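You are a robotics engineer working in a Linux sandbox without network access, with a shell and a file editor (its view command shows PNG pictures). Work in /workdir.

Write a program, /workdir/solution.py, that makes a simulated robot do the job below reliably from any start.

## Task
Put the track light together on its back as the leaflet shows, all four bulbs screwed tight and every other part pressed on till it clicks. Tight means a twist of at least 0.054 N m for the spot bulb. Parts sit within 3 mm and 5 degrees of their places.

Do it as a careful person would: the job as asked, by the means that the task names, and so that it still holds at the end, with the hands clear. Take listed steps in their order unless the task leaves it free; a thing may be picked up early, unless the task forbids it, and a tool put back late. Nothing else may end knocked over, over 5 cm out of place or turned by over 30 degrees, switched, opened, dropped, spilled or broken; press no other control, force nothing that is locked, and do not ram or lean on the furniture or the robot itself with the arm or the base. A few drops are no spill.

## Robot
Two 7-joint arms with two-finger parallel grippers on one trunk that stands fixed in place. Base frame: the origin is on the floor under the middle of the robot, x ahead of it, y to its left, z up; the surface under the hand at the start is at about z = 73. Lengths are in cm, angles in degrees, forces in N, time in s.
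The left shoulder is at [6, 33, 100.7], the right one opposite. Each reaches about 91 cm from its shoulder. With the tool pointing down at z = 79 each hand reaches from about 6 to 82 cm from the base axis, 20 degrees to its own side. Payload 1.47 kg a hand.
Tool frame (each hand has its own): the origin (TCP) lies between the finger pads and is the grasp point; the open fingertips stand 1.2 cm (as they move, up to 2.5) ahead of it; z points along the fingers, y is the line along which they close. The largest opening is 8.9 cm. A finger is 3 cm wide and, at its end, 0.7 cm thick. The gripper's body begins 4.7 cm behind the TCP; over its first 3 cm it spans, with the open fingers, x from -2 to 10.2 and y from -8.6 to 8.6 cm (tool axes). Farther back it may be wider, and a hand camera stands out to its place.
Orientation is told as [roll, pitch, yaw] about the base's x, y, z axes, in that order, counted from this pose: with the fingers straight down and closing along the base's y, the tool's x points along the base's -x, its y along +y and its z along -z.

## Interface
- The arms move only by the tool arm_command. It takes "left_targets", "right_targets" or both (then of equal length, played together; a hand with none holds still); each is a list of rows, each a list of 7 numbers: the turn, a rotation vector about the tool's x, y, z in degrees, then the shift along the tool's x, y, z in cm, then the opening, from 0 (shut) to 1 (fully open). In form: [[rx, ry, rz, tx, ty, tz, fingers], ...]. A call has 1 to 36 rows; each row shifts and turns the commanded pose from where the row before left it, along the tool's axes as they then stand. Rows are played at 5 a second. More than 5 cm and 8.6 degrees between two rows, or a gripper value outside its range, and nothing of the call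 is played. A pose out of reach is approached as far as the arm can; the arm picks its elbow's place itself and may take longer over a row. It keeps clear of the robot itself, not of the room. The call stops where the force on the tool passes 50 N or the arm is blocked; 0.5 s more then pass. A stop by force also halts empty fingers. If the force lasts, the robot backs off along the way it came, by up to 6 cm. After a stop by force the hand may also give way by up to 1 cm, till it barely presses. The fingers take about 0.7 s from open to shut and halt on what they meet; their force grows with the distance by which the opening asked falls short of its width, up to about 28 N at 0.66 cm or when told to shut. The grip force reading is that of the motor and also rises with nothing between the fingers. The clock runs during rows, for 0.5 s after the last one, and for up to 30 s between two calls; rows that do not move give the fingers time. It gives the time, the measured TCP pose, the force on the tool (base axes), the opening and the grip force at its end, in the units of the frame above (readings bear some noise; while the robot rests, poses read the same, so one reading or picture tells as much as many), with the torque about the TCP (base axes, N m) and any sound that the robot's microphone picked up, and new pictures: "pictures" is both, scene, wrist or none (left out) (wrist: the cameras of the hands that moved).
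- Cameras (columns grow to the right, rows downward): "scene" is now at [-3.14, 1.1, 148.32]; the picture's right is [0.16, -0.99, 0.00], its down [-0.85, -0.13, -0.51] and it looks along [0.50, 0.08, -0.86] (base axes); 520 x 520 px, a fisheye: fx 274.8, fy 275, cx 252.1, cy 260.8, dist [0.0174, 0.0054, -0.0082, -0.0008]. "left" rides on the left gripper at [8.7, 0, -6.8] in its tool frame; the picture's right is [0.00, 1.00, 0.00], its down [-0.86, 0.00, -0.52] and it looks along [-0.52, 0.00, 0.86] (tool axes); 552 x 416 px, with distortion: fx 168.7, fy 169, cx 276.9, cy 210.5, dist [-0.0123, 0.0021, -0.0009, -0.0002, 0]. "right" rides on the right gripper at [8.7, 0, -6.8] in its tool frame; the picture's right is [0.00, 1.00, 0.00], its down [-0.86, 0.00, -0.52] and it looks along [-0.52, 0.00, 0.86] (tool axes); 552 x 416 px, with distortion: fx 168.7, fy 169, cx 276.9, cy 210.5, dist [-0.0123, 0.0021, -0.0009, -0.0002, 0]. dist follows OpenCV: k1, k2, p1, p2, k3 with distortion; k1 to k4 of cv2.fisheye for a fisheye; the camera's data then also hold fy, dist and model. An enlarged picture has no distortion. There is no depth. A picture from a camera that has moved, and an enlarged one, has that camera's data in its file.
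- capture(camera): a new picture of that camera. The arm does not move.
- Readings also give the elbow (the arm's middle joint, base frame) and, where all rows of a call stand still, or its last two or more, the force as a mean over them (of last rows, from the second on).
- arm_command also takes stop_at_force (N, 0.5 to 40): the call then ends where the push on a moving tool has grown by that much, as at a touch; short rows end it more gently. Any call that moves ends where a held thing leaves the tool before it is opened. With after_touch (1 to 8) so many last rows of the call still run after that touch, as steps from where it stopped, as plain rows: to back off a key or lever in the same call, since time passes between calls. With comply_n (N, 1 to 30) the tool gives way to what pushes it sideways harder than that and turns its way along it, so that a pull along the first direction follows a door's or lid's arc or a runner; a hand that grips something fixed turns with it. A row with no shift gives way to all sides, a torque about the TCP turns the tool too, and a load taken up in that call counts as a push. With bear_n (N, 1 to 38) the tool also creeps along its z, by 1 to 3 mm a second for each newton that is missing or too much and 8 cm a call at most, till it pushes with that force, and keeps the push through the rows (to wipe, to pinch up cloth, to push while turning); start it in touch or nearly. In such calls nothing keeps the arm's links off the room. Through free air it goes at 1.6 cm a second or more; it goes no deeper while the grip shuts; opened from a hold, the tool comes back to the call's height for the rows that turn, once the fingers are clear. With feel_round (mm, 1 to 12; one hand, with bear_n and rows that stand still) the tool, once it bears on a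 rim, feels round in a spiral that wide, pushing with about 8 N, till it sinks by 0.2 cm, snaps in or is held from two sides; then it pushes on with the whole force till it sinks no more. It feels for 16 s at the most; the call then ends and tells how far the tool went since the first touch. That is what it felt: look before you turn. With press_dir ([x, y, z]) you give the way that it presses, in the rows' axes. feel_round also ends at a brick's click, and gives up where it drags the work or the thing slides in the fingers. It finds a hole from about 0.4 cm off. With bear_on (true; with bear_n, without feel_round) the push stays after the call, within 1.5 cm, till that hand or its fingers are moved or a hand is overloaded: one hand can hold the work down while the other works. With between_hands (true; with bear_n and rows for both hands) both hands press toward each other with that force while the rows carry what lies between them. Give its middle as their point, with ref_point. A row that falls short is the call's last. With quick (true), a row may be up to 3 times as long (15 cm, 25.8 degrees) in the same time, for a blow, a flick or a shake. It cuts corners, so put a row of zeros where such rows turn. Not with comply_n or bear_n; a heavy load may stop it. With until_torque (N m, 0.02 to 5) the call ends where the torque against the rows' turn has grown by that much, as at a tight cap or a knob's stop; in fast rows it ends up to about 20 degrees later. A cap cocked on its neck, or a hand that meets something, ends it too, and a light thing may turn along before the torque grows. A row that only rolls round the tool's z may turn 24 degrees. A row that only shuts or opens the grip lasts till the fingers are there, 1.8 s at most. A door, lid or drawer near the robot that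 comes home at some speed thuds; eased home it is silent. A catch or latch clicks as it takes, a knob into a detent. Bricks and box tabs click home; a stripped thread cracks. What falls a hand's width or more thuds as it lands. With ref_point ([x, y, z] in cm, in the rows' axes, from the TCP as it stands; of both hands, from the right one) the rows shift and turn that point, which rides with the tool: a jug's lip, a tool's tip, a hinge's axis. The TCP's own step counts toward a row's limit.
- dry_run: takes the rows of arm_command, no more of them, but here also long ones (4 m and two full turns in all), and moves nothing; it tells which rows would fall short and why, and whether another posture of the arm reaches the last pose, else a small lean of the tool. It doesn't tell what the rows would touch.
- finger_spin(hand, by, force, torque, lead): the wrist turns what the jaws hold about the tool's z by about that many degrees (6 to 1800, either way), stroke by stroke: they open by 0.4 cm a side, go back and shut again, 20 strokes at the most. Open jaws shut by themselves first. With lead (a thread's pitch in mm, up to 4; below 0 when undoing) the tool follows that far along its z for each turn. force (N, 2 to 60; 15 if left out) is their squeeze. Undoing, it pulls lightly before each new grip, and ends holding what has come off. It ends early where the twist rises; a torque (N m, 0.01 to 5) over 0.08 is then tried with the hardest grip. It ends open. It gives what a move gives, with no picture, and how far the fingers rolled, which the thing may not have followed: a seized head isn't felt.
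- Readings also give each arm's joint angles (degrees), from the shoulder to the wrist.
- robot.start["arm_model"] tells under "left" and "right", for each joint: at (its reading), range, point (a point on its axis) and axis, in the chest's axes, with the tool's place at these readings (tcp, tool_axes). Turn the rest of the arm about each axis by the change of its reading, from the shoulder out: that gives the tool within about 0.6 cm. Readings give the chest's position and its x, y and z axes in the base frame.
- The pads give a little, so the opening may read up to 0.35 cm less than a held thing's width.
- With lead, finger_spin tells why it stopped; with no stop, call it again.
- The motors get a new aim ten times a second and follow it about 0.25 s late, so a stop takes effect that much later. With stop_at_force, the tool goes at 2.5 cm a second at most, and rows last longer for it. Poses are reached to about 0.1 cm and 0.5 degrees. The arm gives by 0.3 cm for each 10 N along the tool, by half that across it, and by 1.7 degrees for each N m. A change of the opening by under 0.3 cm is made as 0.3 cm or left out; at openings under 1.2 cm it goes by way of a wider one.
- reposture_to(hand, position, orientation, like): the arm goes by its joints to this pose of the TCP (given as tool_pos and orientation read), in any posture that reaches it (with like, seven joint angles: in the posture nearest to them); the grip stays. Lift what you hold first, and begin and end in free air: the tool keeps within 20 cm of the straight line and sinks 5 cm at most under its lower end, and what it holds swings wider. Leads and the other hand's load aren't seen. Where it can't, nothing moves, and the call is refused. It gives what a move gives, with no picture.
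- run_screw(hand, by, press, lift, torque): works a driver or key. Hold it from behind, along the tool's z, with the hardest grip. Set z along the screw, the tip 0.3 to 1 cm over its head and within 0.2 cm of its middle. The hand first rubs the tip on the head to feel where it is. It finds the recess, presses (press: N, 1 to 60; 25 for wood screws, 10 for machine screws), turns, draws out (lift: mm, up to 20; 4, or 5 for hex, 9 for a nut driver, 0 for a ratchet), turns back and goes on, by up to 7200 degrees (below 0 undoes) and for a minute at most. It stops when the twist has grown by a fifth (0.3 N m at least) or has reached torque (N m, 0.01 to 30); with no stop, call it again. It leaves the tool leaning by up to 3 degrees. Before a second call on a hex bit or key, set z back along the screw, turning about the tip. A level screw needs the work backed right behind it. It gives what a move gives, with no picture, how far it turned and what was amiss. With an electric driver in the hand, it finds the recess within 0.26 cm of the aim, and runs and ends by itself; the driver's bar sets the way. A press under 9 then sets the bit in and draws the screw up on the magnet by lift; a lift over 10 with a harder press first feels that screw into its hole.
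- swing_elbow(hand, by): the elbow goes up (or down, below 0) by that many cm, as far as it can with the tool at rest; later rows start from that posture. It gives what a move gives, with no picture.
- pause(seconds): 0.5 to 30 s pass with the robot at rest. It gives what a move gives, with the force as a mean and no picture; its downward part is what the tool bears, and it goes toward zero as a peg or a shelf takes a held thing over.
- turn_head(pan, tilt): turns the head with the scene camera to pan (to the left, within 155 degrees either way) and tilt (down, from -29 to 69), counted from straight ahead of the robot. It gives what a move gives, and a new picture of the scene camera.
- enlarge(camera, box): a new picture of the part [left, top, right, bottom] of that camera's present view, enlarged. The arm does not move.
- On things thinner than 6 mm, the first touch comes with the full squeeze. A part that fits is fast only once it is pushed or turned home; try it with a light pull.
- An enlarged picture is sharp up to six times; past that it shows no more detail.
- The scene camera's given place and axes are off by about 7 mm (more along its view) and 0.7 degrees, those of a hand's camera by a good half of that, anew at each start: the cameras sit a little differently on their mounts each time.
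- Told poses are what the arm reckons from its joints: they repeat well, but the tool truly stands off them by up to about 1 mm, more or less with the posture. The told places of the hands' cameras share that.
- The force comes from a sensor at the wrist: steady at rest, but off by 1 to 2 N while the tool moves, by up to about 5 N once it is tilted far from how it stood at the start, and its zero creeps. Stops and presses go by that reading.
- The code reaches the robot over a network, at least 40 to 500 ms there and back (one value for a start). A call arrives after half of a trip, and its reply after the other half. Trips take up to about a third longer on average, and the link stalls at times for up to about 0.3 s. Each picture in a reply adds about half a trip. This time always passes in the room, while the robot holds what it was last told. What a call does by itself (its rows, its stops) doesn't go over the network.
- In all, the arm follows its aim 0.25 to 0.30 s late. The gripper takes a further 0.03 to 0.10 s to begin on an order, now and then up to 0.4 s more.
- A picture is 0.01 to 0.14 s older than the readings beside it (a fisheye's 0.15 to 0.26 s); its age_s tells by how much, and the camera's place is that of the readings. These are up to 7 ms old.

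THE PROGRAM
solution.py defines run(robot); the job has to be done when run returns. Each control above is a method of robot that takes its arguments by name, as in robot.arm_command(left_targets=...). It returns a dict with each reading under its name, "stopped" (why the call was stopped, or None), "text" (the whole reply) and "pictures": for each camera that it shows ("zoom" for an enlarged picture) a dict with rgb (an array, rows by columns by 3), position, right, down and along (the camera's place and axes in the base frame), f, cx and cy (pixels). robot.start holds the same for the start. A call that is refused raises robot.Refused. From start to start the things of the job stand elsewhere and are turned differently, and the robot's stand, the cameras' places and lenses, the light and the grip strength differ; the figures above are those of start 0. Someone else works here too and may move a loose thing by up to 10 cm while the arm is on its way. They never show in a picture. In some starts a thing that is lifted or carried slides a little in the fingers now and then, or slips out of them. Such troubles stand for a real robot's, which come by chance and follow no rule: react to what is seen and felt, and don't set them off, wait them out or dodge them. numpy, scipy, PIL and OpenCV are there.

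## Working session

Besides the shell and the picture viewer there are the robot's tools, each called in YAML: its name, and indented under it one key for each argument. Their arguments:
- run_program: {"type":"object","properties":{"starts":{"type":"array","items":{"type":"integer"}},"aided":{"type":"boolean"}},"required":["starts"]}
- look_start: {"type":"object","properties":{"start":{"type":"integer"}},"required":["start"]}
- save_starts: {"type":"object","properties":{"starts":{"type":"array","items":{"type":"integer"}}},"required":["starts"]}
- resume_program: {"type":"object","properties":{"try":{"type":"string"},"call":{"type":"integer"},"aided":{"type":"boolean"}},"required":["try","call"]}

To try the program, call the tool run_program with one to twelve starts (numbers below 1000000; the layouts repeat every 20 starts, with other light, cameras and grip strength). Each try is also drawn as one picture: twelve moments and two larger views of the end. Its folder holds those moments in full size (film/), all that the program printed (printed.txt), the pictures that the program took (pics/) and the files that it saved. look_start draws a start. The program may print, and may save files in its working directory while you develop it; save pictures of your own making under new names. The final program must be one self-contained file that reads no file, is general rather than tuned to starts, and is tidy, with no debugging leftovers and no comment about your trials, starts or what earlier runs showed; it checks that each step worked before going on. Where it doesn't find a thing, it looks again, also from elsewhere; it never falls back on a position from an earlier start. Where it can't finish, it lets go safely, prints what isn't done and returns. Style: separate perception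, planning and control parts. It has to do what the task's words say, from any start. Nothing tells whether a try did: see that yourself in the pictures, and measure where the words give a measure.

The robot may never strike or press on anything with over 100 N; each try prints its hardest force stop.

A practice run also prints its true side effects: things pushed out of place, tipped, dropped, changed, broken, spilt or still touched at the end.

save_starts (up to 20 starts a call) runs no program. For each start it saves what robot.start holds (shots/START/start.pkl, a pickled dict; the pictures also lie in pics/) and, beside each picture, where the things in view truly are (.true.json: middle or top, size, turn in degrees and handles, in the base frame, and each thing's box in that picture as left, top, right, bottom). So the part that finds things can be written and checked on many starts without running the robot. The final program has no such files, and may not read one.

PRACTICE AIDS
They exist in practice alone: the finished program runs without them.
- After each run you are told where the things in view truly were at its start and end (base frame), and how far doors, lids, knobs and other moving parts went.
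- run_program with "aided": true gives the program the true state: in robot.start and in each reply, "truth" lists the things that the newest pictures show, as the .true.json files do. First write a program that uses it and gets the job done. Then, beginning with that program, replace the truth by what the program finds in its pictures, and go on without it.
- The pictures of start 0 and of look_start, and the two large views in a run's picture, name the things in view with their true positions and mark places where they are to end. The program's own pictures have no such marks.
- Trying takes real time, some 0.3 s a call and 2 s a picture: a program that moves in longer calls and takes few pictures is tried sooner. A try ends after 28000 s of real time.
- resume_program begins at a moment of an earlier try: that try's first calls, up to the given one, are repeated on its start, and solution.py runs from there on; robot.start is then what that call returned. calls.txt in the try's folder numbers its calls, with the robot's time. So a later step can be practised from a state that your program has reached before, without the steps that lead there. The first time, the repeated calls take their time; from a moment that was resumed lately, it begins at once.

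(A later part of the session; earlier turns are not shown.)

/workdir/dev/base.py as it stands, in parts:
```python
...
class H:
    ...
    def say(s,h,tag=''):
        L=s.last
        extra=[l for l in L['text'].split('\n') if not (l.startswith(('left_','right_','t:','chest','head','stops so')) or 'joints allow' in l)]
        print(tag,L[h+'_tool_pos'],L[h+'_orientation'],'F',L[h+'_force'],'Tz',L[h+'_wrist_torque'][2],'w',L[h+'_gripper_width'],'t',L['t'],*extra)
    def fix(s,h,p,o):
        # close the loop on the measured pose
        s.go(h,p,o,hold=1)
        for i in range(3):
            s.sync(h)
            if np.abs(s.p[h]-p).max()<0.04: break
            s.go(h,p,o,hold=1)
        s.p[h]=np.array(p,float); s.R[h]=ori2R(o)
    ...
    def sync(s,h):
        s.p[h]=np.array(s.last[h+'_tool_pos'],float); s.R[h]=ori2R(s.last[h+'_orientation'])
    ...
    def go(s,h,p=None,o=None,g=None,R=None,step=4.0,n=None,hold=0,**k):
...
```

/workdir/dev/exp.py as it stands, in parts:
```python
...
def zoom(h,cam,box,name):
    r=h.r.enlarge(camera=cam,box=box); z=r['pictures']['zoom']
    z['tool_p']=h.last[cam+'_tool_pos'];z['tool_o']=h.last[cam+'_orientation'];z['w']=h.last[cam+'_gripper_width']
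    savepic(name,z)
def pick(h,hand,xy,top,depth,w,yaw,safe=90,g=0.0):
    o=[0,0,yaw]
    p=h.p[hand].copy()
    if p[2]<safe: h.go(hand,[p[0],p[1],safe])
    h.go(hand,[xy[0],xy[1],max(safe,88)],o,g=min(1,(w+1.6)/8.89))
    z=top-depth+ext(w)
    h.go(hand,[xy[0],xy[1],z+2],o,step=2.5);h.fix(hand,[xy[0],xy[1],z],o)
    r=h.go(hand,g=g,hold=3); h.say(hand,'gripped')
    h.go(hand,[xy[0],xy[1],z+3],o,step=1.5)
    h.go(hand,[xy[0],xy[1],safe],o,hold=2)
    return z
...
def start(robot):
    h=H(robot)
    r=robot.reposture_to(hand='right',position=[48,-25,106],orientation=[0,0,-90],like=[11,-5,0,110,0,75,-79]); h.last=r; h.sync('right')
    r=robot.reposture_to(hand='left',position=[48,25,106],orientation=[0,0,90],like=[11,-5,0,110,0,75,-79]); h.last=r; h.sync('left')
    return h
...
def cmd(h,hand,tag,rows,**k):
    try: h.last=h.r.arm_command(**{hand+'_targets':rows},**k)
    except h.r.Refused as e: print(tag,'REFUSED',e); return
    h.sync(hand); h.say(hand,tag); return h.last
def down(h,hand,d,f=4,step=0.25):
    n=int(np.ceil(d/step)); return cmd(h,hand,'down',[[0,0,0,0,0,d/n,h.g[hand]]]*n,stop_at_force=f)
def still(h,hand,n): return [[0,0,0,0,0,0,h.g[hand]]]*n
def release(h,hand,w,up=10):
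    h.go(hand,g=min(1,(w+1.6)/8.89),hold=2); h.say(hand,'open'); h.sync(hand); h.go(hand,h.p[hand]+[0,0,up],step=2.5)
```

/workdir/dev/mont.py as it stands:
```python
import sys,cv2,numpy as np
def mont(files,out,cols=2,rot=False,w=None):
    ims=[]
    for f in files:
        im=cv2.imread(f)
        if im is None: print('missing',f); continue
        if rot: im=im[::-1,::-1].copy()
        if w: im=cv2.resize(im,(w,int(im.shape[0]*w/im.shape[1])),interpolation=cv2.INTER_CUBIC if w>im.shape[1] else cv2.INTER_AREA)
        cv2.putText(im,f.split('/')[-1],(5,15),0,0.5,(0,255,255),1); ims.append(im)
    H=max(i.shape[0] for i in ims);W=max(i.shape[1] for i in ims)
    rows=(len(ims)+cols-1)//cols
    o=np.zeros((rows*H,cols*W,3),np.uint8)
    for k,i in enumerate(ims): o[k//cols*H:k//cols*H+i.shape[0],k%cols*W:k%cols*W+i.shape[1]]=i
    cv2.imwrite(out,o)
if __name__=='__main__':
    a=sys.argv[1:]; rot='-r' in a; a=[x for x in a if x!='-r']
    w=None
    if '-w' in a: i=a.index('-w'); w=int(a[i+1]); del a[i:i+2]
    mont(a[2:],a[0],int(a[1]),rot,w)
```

View /workdir/pics/m1.png

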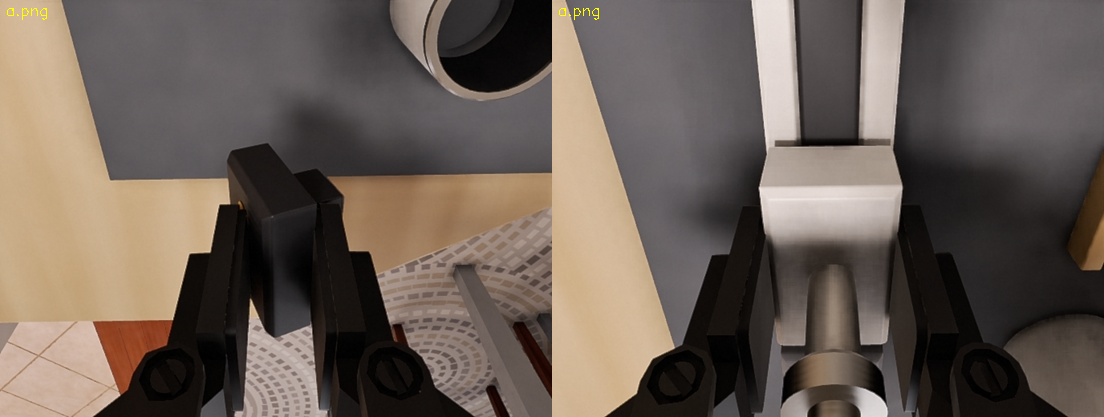

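```bash
cd /workdir
python3 - <<'EOF'
s=open('dev/exp.py').read()
s=s.replace("r=h.go(hand,g=g,hold=3);","h.last=h.r.arm_command(**{hand+'_targets':[[0,0,0,0,0,0,max(0,(w+d)/8.89)] for d in (1.0,0.65,0.3,-0.05,-0.4,-0.75)]+[[0,0,0,0,0,0,0]]*2}); h.g[hand]=0;")
open('dev/exp.py','w').write(s)
EOF
cat dev/base.py dev/exp.py > solution.py; cat >> solution.py <<'EOF'
def press(h,hand):
    down(h,hand,2.5,5)
    for f in (8,16,24):
        cmd(h,hand,f'bear{f}',still(h,hand,6),bear_n=f,comply_n=2)
def run(robot):
    h=start(robot); L='left'; R='right'; o=[0,0,90]; BOX=[166,150,386,315]
    z=pick(h,L,(63,39.2),77.55,1.25,3.2,90)
    h.go(L,[66,1.7,90],o); h.fix(L,[66,1.7,z+3],o); press(h,L)
    release(h,L,3.2); h.go(L,[60,25,92])
    z=pick(h,R,(63.5,-36.6),79,2.0,5.6,-90); zoom(h,R,[146,90,406,285],'ih_cover')
    h.go(R,[66,1.7,90],[0,0,-90]); h.fix(R,[66,1.7,z+4.8],[0,0,-90]); zoom(h,R,[146,90,406,285],'pre_cover'); down(h,R,4,5); press(h,R); zoom(h,R,[146,90,406,285],'in_cover')
    release(h,R,5.6); h.go(R,[55,-25,100])
    z=pick(h,L,(54.5,25.7),78.2,1.7,3.2,90,safe=92)
    h.go(L,[66,24.2,92],o); h.fix(L,[66,24.2,z+3],o); press(h,L)
    release(h,L,3.2,14); x,y=h.p[L][:2]
    z=pick(h,L,(45.5,16.9),79.6,3.0,5.6,90,safe=94)
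    h.go(L,[x,y,94],o); h.fix(L,[x,y,z+10],o); press(h,L);  x,y=h.p[L][:2]
    release(h,L,5.6,10)
    z=pick(h,L,(45.5,26.2),81.9,1.9,4.6,90,safe=98); zoom(h,L,BOX,'ih_bulb')
    h.go(L,[x,y,98],o); h.fix(L,[x,y,z+13.5],o); zoom(h,L,BOX,'pre_bulb'); down(h,L,4,5)
    cmd(h,L,'bear',still(h,L,6),bear_n=4,comply_n=2)
    for k in range(6):
        h.last=robot.finger_spin(hand=L,by=360,force=15,torque=0.07,lead=2.8); h.sync(L); h.say(L,'spin')
        if 'twist' in h.last['text'] and 'rose' in h.last['text']: break
    h.g[L]=h.last['left_gripper_width']/8.89
    release(h,L,4.6,6); h.go(L,o=o); zoom(h,L,[196,120,356,240],'top_bulb'); h.go(L,[x,y,104],o)
    z=pick(h,L,(54.5,35.2),80.6,2.6,5.8,90,safe=102); zoom(h,L,BOX,'ih_shade')
    h.go(L,[x,y,102],o); h.fix(L,[x,y,z+19],o); zoom(h,L,BOX,'pre_shade'); down(h,L,8,5); press(h,L)
    release(h,L,5.8,6); zoom(h,L,[196,120,356,240],'top_shade')
EOF
```

```text
(no output)
```

run_program:
  starts: [0]

```text
start 0: the program ran to its end; ended at 235 s after 133 calls; force stops 0; side effects: none; picture: runs/011_start0/film.png
truly, at the start (base frame, cm): end stop middle [70.8, 39.2, 76.2], turned -90.0 degrees; track adapter middle [54.5, 25.7, 78.8], turned -90.0 degrees; track adapter middle [54.5, -13.3, 78.8], turned -90.0 degrees; track adapter middle [54.5, -22.3, 78.8], turned -90.0 degrees; end stop middle [70.8, -35.8, 76.2], turned -90.0 degrees; lamp holder middle [45.5, 16.9, 77.2], turned -90.0 degrees; lamp holder middle [45.5, -4.1, 77.2], turned -90.0 degrees; power connector middle [63.0, 39.2, 76.2], turned -90.0 degrees; lamp holder middle [45.5, -13.5, 77.2], turned -90.0 degrees; spot bulb middle [45.5, 35.2, 78.3], turned -90.0 degrees; connector cover middle [63.5, -36.6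, 76.9], turned -90.0 degrees; spot bulb middle [45.5, -22.8, 78.3], turned -90.0 degrees; spot bulb middle [45.5, -31.8, 78.3], turned -90.0 degrees; lamp shade middle [54.5, 35.2, 77.7], turned -90.0 degrees; track adapter middle [54.5, 16.7, 78.8], turned -90.0 degrees; lamp shade middle [54.5, -3.8, 77.7], turned -90.0 degrees
truly, at the end (base frame, cm): end stop middle [70.8, 39.2, 76.2], turned -90.0 degrees; track adapter middle [66.0, 24.2, 80.2], turned -90.0 degrees; track adapter middle [54.5, -13.3, 78.8], turned -90.0 degrees; track adapter middle [54.5, -22.3, 78.8], turned -90.0 degrees; end stop middle [70.8, -35.8, 76.2], turned -90.0 degrees; lamp holder middle [45.5, 12.6, 77.2], turned -95.0 degrees; lamp holder middle [45.5, -4.1, 77.2], turned -90.0 degrees; power connector middle [66.0, 1.7, 77.6], turned -90.0 degrees; lamp holder middle [45.5, -13.5, 77.2], turned -90.0 degrees; spot bulb middle [45.5, 35.2, 78.3], turned -90.0 degrees; connector cover middle [66.0, 1.7, 77.7], turned -90.0 degrees; spot bulb middle [45.5, -22.8, 78.3], turned -90.0 degrees; spot bulb middle [45.5, -31.8, 78.3], turned -90.0 degrees; lamp shade middle [66.1, 24.4, 82.5], turned -90.0 degrees; track adapter middle [54.5, 16.7, 78.8], turned -90.0 degrees; lamp shade middle [54.5, -3.8, 77.7], turned -90.0 degrees
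3, 90.0] F [-0.4, 0.0, 1.2] Tz 0.01 w 0.0 t 123.0 stopped in row 10 (left hand): the force on the tool changed by as much as was asked; the commanded pose now lies on the row's line, as far along as the tool got
bear8 [66.04, 24.26, 86.64] [0.1, -0.3, 90.0] F [-1.6, 0.5, 8.8] Tz -0.01 w 0.0 t 124.9
bear16 [66.08, 24.26, 86.62] [-0.3, -0.2, 90.0] F [-3.3, 0.7, 15.7] Tz 0.0 w 0.0 t 126.7
bear24 [66.05, 24.27, 86.61] [-0.4, -0.2, 90.0] F [-2.1, 0.4, 23.5] Tz 0.0 w 0.0 t 128.6
open [66.03, 24.27, 86.58] [-0.4, -0.2, 90.0] F [0.0, -0.2, 0.1] Tz 0.0 w 7.2 t 131.2
gripped [45.55, 26.17, 82.24] [0.0, 0.4, 90.0] F [-0.1, -0.9, 0.2] Tz 0.0 w 4.64 t 144.2
down [66.1, 24.31, 91.84] [0.1, -0.1, 90.0] F [-0.4, -0.4, -0.2] Tz 0.0 w 4.64 t 155.2
bear [66.15, 24.29, 91.68] [0.0, -0.1, 90.0] F [-1.3, 0.0, 4.3] Tz 0.0 w 4.64 t 157.0
spin [66.09, 24.21, 91.43] [-0.5, 0.0, -149.9] F [0.1, -0.5, 0.3] Tz 0.0 w 0.0 t 176.6 fingers rolled: 60.0 strokes: 1 stopped: the grip shut on nothing
spin [66.09, 24.21, 91.43] [-0.5, 0.0, -149.9] F [0.2, -0.2, 0.2] Tz 0.01 w 0.0 t 178.7 fingers rolled: 0.0 strokes: 0 stopped: the jaws are shut, and hold nothing
spin [66.09, 24.21, 91.43] [-0.5, 0.0, -149.9] F [0.0, -0.3, 0.2] Tz 0.0 w 0.0 t 180.9 fingers rolled: 0.0 strokes: 0 stopped: the jaws are shut, and hold nothing
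spin [66.09, 24.21, 91.43] [-0.5, 0.0, -149.9] F [0.1, -0.2, 0.2] Tz 0.0 w 0.0 t 183.0 fingers rolled: 0.0 strokes: 0 stopped: the jaws are shut, and hold nothing
spin [66.09, 24.21, 91.43] [-0.5, 0.0, -149.9] F [0.2, -0.1, 0.4] Tz 0.0 w 0.0 t 185.2 fingers rolled: 0.0 strokes: 0 stopped: the jaws are shut, and hold nothing
spin [66.09, 24.21, 91.43] [-0.5, 0.0, -149.9] F [0.3, -0.2, 0.1] Tz 0.01 w 0.0 t 187.3 fingers rolled: 0.0 strokes: 0 stopped: the jaws are shut, and hold nothing
open [66.09, 24.2, 91.43] [-0.5, 0.0, -149.9] F [-0.1, -0.5, 0.2] Tz 0.0 w 6.19 t 189.2
gripped [54.52, 35.26, 80.07] [0.3, 0.1, 89.7] F [0.1, -0.7, 0.5] Tz 0.0 w 5.8 t 206.1
down [66.02, 24.36, 91.15] [0.3, -0.2, 89.8] F [0.0, -0.8, -0.2] Tz 0.01 w 5.8 t 222.8
down [66.01, 24.34, 88.64] [0.3, -0.2, 89.8] F [0.1, -0.3, -0.5] Tz 0.01 w 5.8 t 225.4
bear8 [65.95, 24.34, 86.68] [0.3, -0.2, 89.8] F [-0.4, -0.2, 0.0] Tz 0.0 w 5.8 t 227.3
bear16 [66.13, 24.34, 84.84] [0.1, -0.2, 89.7] F [-4.6, 1.5, 15.1] Tz -0.04 w 5.8 t 229.1
bear24 [66.08, 24.33, 83.85] [-0.4, -0.1, 89.8] F [-1.8, -0.9, 17.8] Tz 0.0 w 5.8 t 231.0
open [66.08, 24.33, 83.85] [-0.4, -0.1, 89.8] F [-0.1, -0.7, 0.4] Tz 0.0 w 7.42 t 233.2
```

```bash
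cd /workdir; R=runs/011_start0; head -22 $R/printed.txt | sed 's/: the force on the tool changed.*//' | cut -c1-150; python3 dev/mont.py pics/m1.png 3 -w 420 $R/ih_cover.png $R/pre_cover.png $R/in_cover.png $R/ih_bulb.png $R/ih_shade.png $R/top_shade.png
```

```text
gripped [62.97, 39.28, 78.83] [-0.3, -0.3, 89.9] F [-0.3, -0.4, -0.1] Tz 0.0 w 3.2 t 16.5
down [65.99, 1.74, 81.09] [0.1, -0.3, 90.2] F [0.0, -0.1, 0.5] Tz -0.08 w 3.2 t 27.3 stopped in row 5 (left hand)
bear8 [65.98, 1.74, 81.05] [-0.1, -0.2, 90.2] F [-0.6, 0.1, 6.1] Tz -0.08 w 3.2 t 29.1
bear16 [65.98, 1.75, 80.97] [-0.6, 0.0, 90.1] F [-1.7, 0.8, 14.5] Tz -0.1 w 3.2 t 31.0
bear24 [65.97, 1.77, 80.23] [-0.7, -0.1, 90.2] F [-3.7, 1.1, 22.7] Tz -0.05 w 3.2 t 32.8 heard: snap
open [65.96, 1.76, 80.24] [-0.6, -0.2, 90.2] F [-0.2, -0.4, 0.0] Tz 0.0 w 4.79 t 35.1
gripped [63.54, -36.57, 79.18] [0.0, -0.1, -90.0] F [0.1, -0.1, 0.4] Tz 0.0 w 5.62 t 46.0
down [66.05, 1.75, 80.12] [0.0, -0.1, -90.0] F [-0.4, -0.2, 2.7] Tz -0.01 w 5.62 t 57.6
down [66.08, 1.75, 80.12] [0.0, -0.1, -90.0] F [-0.3, -0.2, 1.5] Tz 0.0 w 5.62 t 58.9 stopped in row 3 (right hand)
bear8 [66.08, 1.75, 80.11] [0.2, 0.0, -90.0] F [-0.9, 0.0, 7.6] Tz 0.0 w 5.62 t 60.7
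bear16 [66.08, 1.75, 80.08] [0.5, 0.2, -90.0] F [-1.7, -1.1, 14.2] Tz 0.0 w 5.62 t 62.5
bear24 [66.04, 1.76, 79.96] [0.3, 0.2, -90.0] F [-2.7, -1.7, 21.9] Tz 0.01 w 5.62 t 64.4 heard: snap
open [66.04, 1.76, 79.97] [0.3, 0.2, -90.0] F [-0.1, 0.1, 0.3] Tz 0.01 w 7.2 t 66.8
gripped [54.49, 25.72, 78.96] [-0.2, 0.3, 89.9] F [-0.2, -0.1, 0.4] Tz 0.0 w 3.2 t 80.0
down [65.98, 24.21, 81.24] [0.0, 0.4, 90.0] F [0.9, -0.3, -0.7] Tz 0.0 w 3.2 t 90.6 stopped in row 5 (left hand)
bear8 [65.99, 24.25, 80.98] [-0.1, 0.4, 90.0] F [-1.8, 0.3, 5.9] Tz -0.01 w 3.2 t 92.4
bear16 [65.96, 24.26, 80.82] [-0.6, 0.5, 90.0] F [-3.8, -0.2, 14.7] Tz 0.01 w 3.2 t 94.3
bear24 [65.97, 24.24, 80.36] [-0.8, 0.4, 90.0] F [-5.0, 0.4, 24.2] Tz 0.01 w 3.2 t 96.1 heard: snap
open [65.97, 24.24, 80.36] [-0.7, 0.3, 90.0] F [-0.1, 0.1, 0.2] Tz 0.01 w 4.79 t 98.0
gripped [45.43, 16.86, 78.8] [-0.2, 0.1, 90.0] F [0.1, -0.1, 0.2] Tz 0.0 w 0.0 t 110.8
down [66.0, 24.27, 86.65] [0.4, -0.3, 90.0] F [-0.4, 0.0, 1.2] Tz 0.01 w 0.0 t 123.0 stopped in row 10 (left hand)
bear8 [66.04, 24.26, 86.64] [0.1, -0.3, 90.0] F [-1.6, 0.5, 8.8] Tz -0.01 w 0.0 t 124.9
```

View /workdir/pics/m1.png

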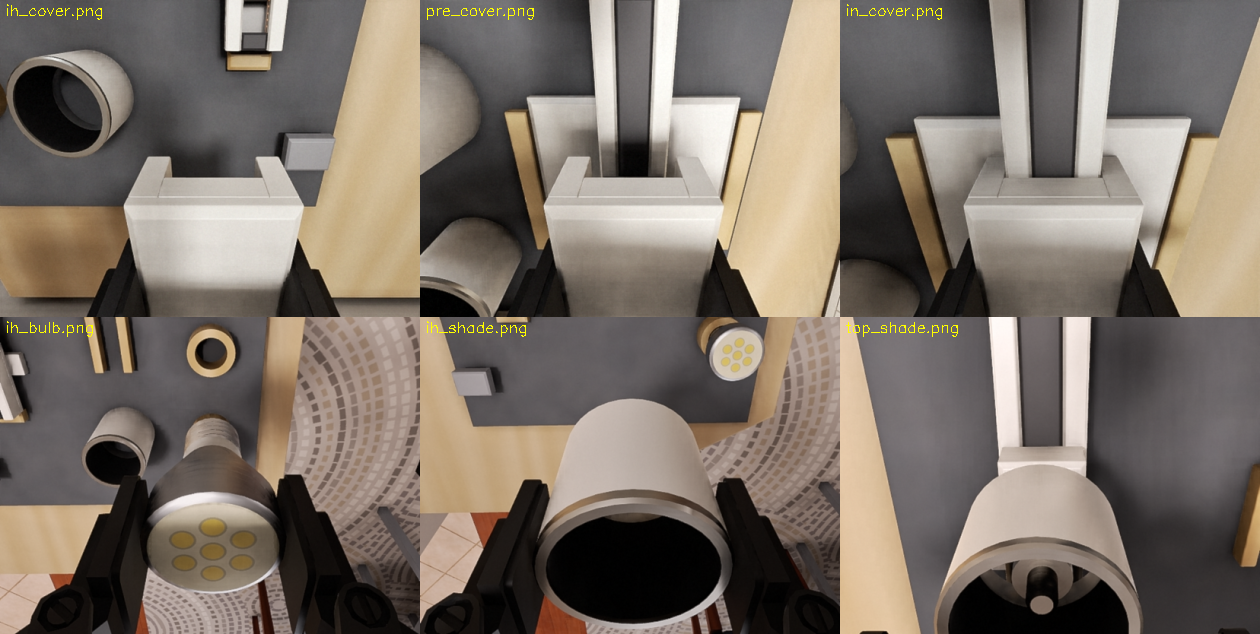

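```bash
cd /workdir
cat dev/base.py dev/exp.py > solution.py; cat >> solution.py <<'EOF'
def press(h,hand):
    down(h,hand,2.5,5)
    for f in (8,16,24):
        cmd(h,hand,f'bear{f}',still(h,hand,6),bear_n=f,comply_n=2)
def run(robot):
    h=start(robot); L='left'; R='right'; o=[0,0,90]; BOX=[166,150,386,315]
    z=pick(h,L,(54.5,25.7),78.2,1.7,3.2,90,safe=92)
    h.go(L,[66,24.2,92],o); h.fix(L,[66,24.2,z+3],o); press(h,L)
    release(h,L,3.2,14); x,y=h.p[L][:2]
    z=pick(h,L,(45.5,16.9),79.6,3.0,5.6,90,safe=94)
    h.go(L,[x,y,94],o); h.fix(L,[x,y,z+10],o); press(h,L);  x,y=h.p[L][:2]
    release(h,L,5.6,10)
    z=pick(h,L,(45.5,26.2),81.9,1.9,4.6,90,safe=98)
    h.go(L,[x,y,98],o); h.fix(L,[x,y,z+13.5],o); zoom(h,L,BOX,'pre_bulb'); down(h,L,4,5)
    cmd(h,L,'bear',still(h,L,6),bear_n=4,comply_n=2)
    for k in range(5):
        h.last=robot.finger_spin(hand=L,by=360,force=15,torque=0.07,lead=2.8); h.sync(L); h.say(L,'spin')
    h.g[L]=h.last['left_gripper_width']/8.89
    release(h,L,4.6,6); h.go(L,o=o); zoom(h,L,[196,120,356,240],'top_bulb'); h.go(L,[x,y,104],o)
    z=pick(h,L,(54.5,35.2),80.6,2.6,5.8,90,safe=102)
    h.go(L,[x,y,102],o); h.fix(L,[x,y,z+19],o); zoom(h,L,BOX,'pre_shade'); down(h,L,8,5); press(h,L)
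    release(h,L,5.8,6); zoom(h,L,[196,120,356,240],'top_shade')
EOF
```

```text
(no output)
```

run_program:
  starts: [0]

```text
start 0: the program ran to its end; ended at 228 s after 87 calls; force stops 0; side effects: none; picture: runs/012_start0/film.png
truly, at the start (base frame, cm): end stop middle [70.8, 39.2, 76.2], turned -90.0 degrees; track adapter middle [54.5, 25.7, 78.8], turned -90.0 degrees; track adapter middle [54.5, -13.3, 78.8], turned -90.0 degrees; track adapter middle [54.5, -22.3, 78.8], turned -90.0 degrees; end stop middle [70.8, -35.8, 76.2], turned -90.0 degrees; lamp holder middle [45.5, 16.9, 77.2], turned -90.0 degrees; lamp holder middle [45.5, -4.1, 77.2], turned -90.0 degrees; power connector middle [63.0, 39.2, 76.2], turned -90.0 degrees; lamp holder middle [45.5, -13.5, 77.2], turned -90.0 degrees; spot bulb middle [45.5, 35.2, 78.3], turned -90.0 degrees; connector cover middle [63.5, -36.6, 76.9], turned -90.0 degrees; spot bulb middle [45.5, -22.8, 78.3], turned -90.0 degrees; spot bulb middle [45.5, -31.8, 78.3], turned -90.0 degrees; lamp shade middle [54.5, 35.2, 77.7], turned -90.0 degrees; track adapter middle [54.5, 16.7, 78.8], turned -90.0 degrees; lamp shade middle [54.5, -3.8, 77.7], turned -90.0 degrees
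truly, at the end (base frame, cm): end stop middle [70.8, 39.2, 76.2], turned -90.0 degrees; track adapter middle [66.1, 24.2, 80.2], turned -90.0 degrees; track adapter middle [54.5, -13.3, 78.8], turned -90.0 degrees; track adapter middle [54.5, -22.3, 78.8], turned -90.0 degrees; end stop middle [70.8, -35.8, 76.2], turned -90.0 degrees; lamp holder middle [66.1, 24.2, 85.2], turned -94.0 degrees; lamp holder middle [45.5, -4.1, 77.2], turned -90.0 degrees; power connector middle [63.0, 39.2, 76.2], turned -90.0 degrees; lamp holder middle [45.5, -13.5, 77.2], turned -90.0 degrees; spot bulb middle [45.5, 35.2, 78.3], turned -90.0 degrees; connector cover middle [63.5, -36.6, 76.9], turned -90.0 degrees; spot bulb middle [45.5, -22.8, 78.3], turned -90.0 degrees; spot bulb middle [45.5, -31.8, 78.3], turned -90.0 degrees; lamp shade middle [66.1, 24.2, 89.6], turned -86.0 degrees; track adapter middle [54.5, 16.7, 78.8], turned -90.0 degrees; lamp shade middle [54.5, -3.8, 77.7], turned -90.0 degrees
-0.2, 15.0] Tz 0.0 w 5.62 t 55.2
bear24 [66.1, 24.17, 86.72] [-0.6, -0.1, 89.9] F [-4.2, -1.0, 21.6] Tz 0.01 w 5.62 t 57.0 heard: snap
open [66.17, 24.19, 86.72] [-0.5, -0.1, 89.9] F [0.2, 0.0, 0.0] Tz 0.01 w 7.2 t 58.9
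gripped [45.49, 26.13, 82.4] [-0.2, 0.0, 89.9] F [0.2, -0.2, 0.0] Tz 0.0 w 4.64 t 72.5
down [66.11, 24.12, 93.2] [-0.2, 0.0, 89.9] F [0.2, -0.1, 0.7] Tz 0.0 w 4.61 t 85.0 stopped in row 14 (left hand): the force on the tool changed by as much as was asked; the commanded pose now lies on the row's line, as far along as the tool got
bear [66.11, 24.11, 93.2] [-0.1, -0.1, 89.9] F [-0.6, 0.1, 3.6] Tz 0.0 w 4.61 t 86.8
spin [66.07, 24.26, 92.88] [0.2, 0.3, 89.9] F [-0.2, -0.4, -0.4] Tz 0.0 w 6.8 t 115.1 fingers rolled: 360.0 strokes: 3
spin [66.02, 24.18, 92.56] [1.0, -0.6, 153.9] F [0.0, -0.5, 0.2] Tz 0.0 w 6.84 t 151.7 fingers rolled: 311.0 strokes: 4 stopped: the twist at the wrist rose to the torque asked for
spin [66.03, 24.19, 92.58] [1.0, -0.6, 151.8] F [0.0, -0.3, 0.5] Tz 0.0 w 6.77 t 163.7 fingers rolled: 1.0 strokes: 2 stopped: the twist at the wrist rose to the torque asked for
spin [66.03, 24.2, 92.6] [1.1, -0.6, 151.6] F [0.1, -0.1, 0.2] Tz -0.01 w 6.77 t 175.7 fingers rolled: 1.0 strokes: 2 stopped: the twist at the wrist rose to the torque asked for
spin [66.07, 24.23, 92.62] [1.2, -0.6, 151.6] F [-0.7, -0.2, -0.3] Tz 0.0 w 6.77 t 187.7 fingers rolled: 0.0 strokes: 2 stopped: the twist at the wrist rose to the torque asked for
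open [66.07, 24.23, 92.62] [1.2, -0.6, 151.6] F [-0.3, -0.5, -0.2] Tz -0.01 w 6.16 t 189.3
gripped [54.44, 35.23, 80.18] [0.3, 0.5, 89.8] F [-0.1, -0.5, 0.4] Tz 0.0 w 5.8 t 204.6
down [66.1, 24.15, 92.07] [-0.2, 0.1, 90.0] F [0.3, -0.4, 0.4] Tz 0.0 w 5.8 t 218.2 stopped in row 31 (left hand): the force on the tool changed by as much as was asked; the commanded pose now lies on the row's line, as far along as the tool got
down [66.1, 24.15, 92.07] [-0.2, 0.1, 89.9] F [0.0, -0.4, 0.8] Tz 0.0 w 5.8 t 219.5 stopped in row 3 (left hand): the force on the tool changed by as much as was asked; the commanded pose now lies on the row's line, as far along as the tool got
bear8 [66.13, 24.15, 92.05] [-0.1, 0.2, 89.9] F [-2.2, 0.2, 7.3] Tz -0.01 w 5.8 t 221.3
bear16 [66.16, 24.13, 92.03] [-0.2, 0.3, 89.9] F [-2.8, 0.3, 15.6] Tz -0.01 w 5.8 t 223.2
bear24 [66.14, 24.11, 91.08] [-0.5, 0.3, 89.9] F [-2.1, 0.6, 17.2] Tz -0.02 w 5.8 t 225.0
open [66.19, 24.12, 91.07] [-0.4, 0.3, 89.9] F [0.0, 0.0, 0.6] Tz 0.0 w 7.42 t 226.9
```

```bash
cd /workdir; grep -n "spin" runs/012_start0/calls.txt; cat dev/base.py dev/exp.py > solution.py; cat >> solution.py <<'EOF'
def run(robot):
    h=H(robot); L='left'; h.say(L)
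    if robot.start['t']>220:
        h.go(L,g=4.8/8.89,hold=3); h.fix(L,[66.1,24.2,95.6],[0,0,90]); down(h,L,2,4)
        for f in (8,12,16,20,24,28,32):
            cmd(h,L,f'bear{f}',still(h,L,6),bear_n=f,comply_n=2)
        h.go(L,h.p[L]+[0,0,5])
    else:
        h.go(L,g=0,hold=6)
        for k in range(30):
            r=h.go(L,R=h.R[L]@Rot.from_euler('z',2,degrees=True).as_matrix(),hold=2); h.say(L,str(k))
EOF
```

```text
57:57 115.1 s finger_spin
58:58 151.7 s finger_spin
59:59 163.7 s finger_spin
60:60 175.7 s finger_spin
61:61 187.7 s finger_spin
```

resume_program:
  try: "012_start0"
  call: 87

```text
start 0: the program ran to its end; ended at 248 s after 11 calls; force stops 0; side effects: none; picture: runs/013_start0/film.png
truly, at the start (base frame, cm): end stop middle [70.8, 39.2, 76.2], turned -90.0 degrees; track adapter middle [54.5, 25.7, 78.8], turned -90.0 degrees; track adapter middle [54.5, -13.3, 78.8], turned -90.0 degrees; track adapter middle [54.5, -22.3, 78.8], turned -90.0 degrees; end stop middle [70.8, -35.8, 76.2], turned -90.0 degrees; lamp holder middle [45.5, 16.9, 77.2], turned -90.0 degrees; lamp holder middle [45.5, -4.1, 77.2], turned -90.0 degrees; power connector middle [63.0, 39.2, 76.2], turned -90.0 degrees; lamp holder middle [45.5, -13.5, 77.2], turned -90.0 degrees; spot bulb middle [45.5, 35.2, 78.3], turned -90.0 degrees; connector cover middle [63.5, -36.6, 76.9], turned -90.0 degrees; spot bulb middle [45.5, -22.8, 78.3], turned -90.0 degrees; spot bulb middle [45.5, -31.8, 78.3], turned -90.0 degrees; lamp shade middle [54.5, 35.2, 77.7], turned -90.0 degrees; track adapter middle [54.5, 16.7, 78.8], turned -90.0 degrees; lamp shade middle [54.5, -3.8, 77.7], turned -90.0 degrees
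truly, at the end (base frame, cm): end stop middle [70.8, 39.2, 76.2], turned -90.0 degrees; track adapter middle [66.1, 24.2, 80.2], turned -90.0 degrees; track adapter middle [54.5, -13.3, 78.8], turned -90.0 degrees; track adapter middle [54.5, -22.3, 78.8], turned -90.0 degrees; end stop middle [70.8, -35.8, 76.2], turned -90.0 degrees; lamp holder middle [66.1, 24.2, 85.2], turned -94.0 degrees; lamp holder middle [45.5, -4.1, 77.2], turned -90.0 degrees; power connector middle [63.0, 39.2, 76.2], turned -90.0 degrees; lamp holder middle [45.5, -13.5, 77.2], turned -90.0 degrees; spot bulb middle [45.5, 35.2, 78.3], turned -90.0 degrees; connector cover middle [63.5, -36.6, 76.9], turned -90.0 degrees; spot bulb middle [45.5, -22.8, 78.3], turned -90.0 degrees; spot bulb middle [45.5, -31.8, 78.3], turned -90.0 degrees; lamp shade middle [66.2, 24.2, 89.5], turned -86.0 degrees; track adapter middle [54.5, 16.7, 78.8], turned -90.0 degrees; lamp shade middle [54.5, -3.8, 77.7], turned -90.0 degrees
 [65.88, 24.18, 95.67] [0.1, 0.4, 89.9] F [0.0, 0.1, 0.3] Tz 0.0 w 7.42 t 228.4 3.43 times; it has an f, cx and cy of its own
down [66.18, 24.18, 94.85] [0.2, -0.1, 89.9] F [-0.5, -0.1, 0.9] Tz 0.0 w 4.79 t 233.0 stopped in row 5 (left hand): the force on the tool changed by as much as was asked; the commanded pose now lies on the row's line, as far along as the tool got
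bear8 [66.17, 24.19, 94.82] [-0.1, -0.1, 89.9] F [-0.9, -0.5, 7.9] Tz 0.0 w 4.82 t 234.9
bear12 [66.24, 24.16, 94.81] [0.3, -0.2, 89.9] F [-1.7, -0.1, 11.5] Tz 0.0 w 4.9 t 236.7
bear16 [66.17, 24.15, 94.83] [0.8, -0.3, 89.9] F [-1.7, -0.3, 16.3] Tz 0.0 w 4.54 t 239.1
bear20 [66.17, 24.14, 94.8] [0.8, -0.1, 89.9] F [-1.4, 0.3, 19.9] Tz -0.01 w 4.57 t 241.0
bear24 [66.16, 24.17, 94.69] [1.1, -0.2, 89.9] F [-1.0, -0.2, 23.2] Tz 0.0 w 4.64 t 242.8 heard: snap
bear28 [66.14, 24.17, 94.67] [1.0, -0.2, 89.9] F [-1.3, -0.1, 28.6] Tz 0.0 w 4.68 t 244.7
bear32 [65.92, 24.18, 94.12] [2.3, -0.1, 89.9] F [0.0, -0.3, 3.1] Tz 0.02 w 4.93 t 246.8 stopped in row 6 (left hand): the held thing left the tool; the commanded pose is now the measured one
```

```bash
cd /workdir
cat dev/base.py dev/exp.py > solution.py; cat >> solution.py <<'EOF'
def press(h,hand):
    down(h,hand,2.5,5)
    cmd(h,hand,f'bear',still(h,hand,12),bear_n=25,comply_n=4)
def run(robot):
    k={44.35:0,38.44:1,45.05:2,38.91:3}[robot.start['left_tool_pos'][0]]
    h=start(robot); L='left'; R='right'; o=[0,0,90]; BOX=[166,150,386,315]
    z=pick(h,L,(54.5,25.7),78.2,1.7,3.2,90,safe=92)
    h.go(L,[66,24.2,92],o); h.fix(L,[66,24.2,z+3],o); press(h,L)
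    release(h,L,3.2,14); x,y=h.p[L][:2]
    z=pick(h,L,(45.5,16.9),79.6,3.0,5.6,90,safe=94)
    h.go(L,[x,y,94],o); h.fix(L,[x,y,z+10],o); press(h,L);  x,y=h.p[L][:2]
    release(h,L,5.6,10)
    z=pick(h,L,(45.5,26.2),81.9,1.9,4.6,90,safe=98)
    h.go(L,[x,y,98],o)
    if k<2:
        h.fix(L,[x,y,z+13.5],o); down(h,L,4,5)
        for tq in ([0.09,0.15,0.25],[0.12,0.4,0.8])[k]:
            h.last=robot.finger_spin(hand=L,by=1000,force=15,torque=tq,lead=3.4); h.sync(L); h.say(L,f'spin {tq}')
    else:
        cmd(h,L,'pre',[[0,0,-23,0,0,0,0]]*10)
        o2=[0,0,h.last['left_orientation'][2]]
        h.fix(L,[x,y,z+13.5],o2); down(h,L,4,5)
        for s in range(3):
            for j in range(3 if k==2 else 1):
                cmd(h,L,'turn',[[0,0,(10 if k==2 else 20),0,0,0,0]]*(10 if k==2 else 15),bear_n=4,comply_n=2,until_torque=0.08); print(h.last['left_joint angles'],h.last['left_wrist_torque'])
                if h.last['stopped']: break
            if h.last['stopped']: break
            cmd(h,L,'back',[[0,0,0,0,0,0,0.65]]*3+[[0,0,-20,0,0,0,0.65]]*15+[[0,0,0,0,0,0,0]]*4); h.g[L]=0
        for j in range(12):
            cmd(h,L,'creep',[[0,0,2,0,0,0,0]]+[[0,0,0,0,0,0,0]]*2)
EOF
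```

```text
(no output)
```

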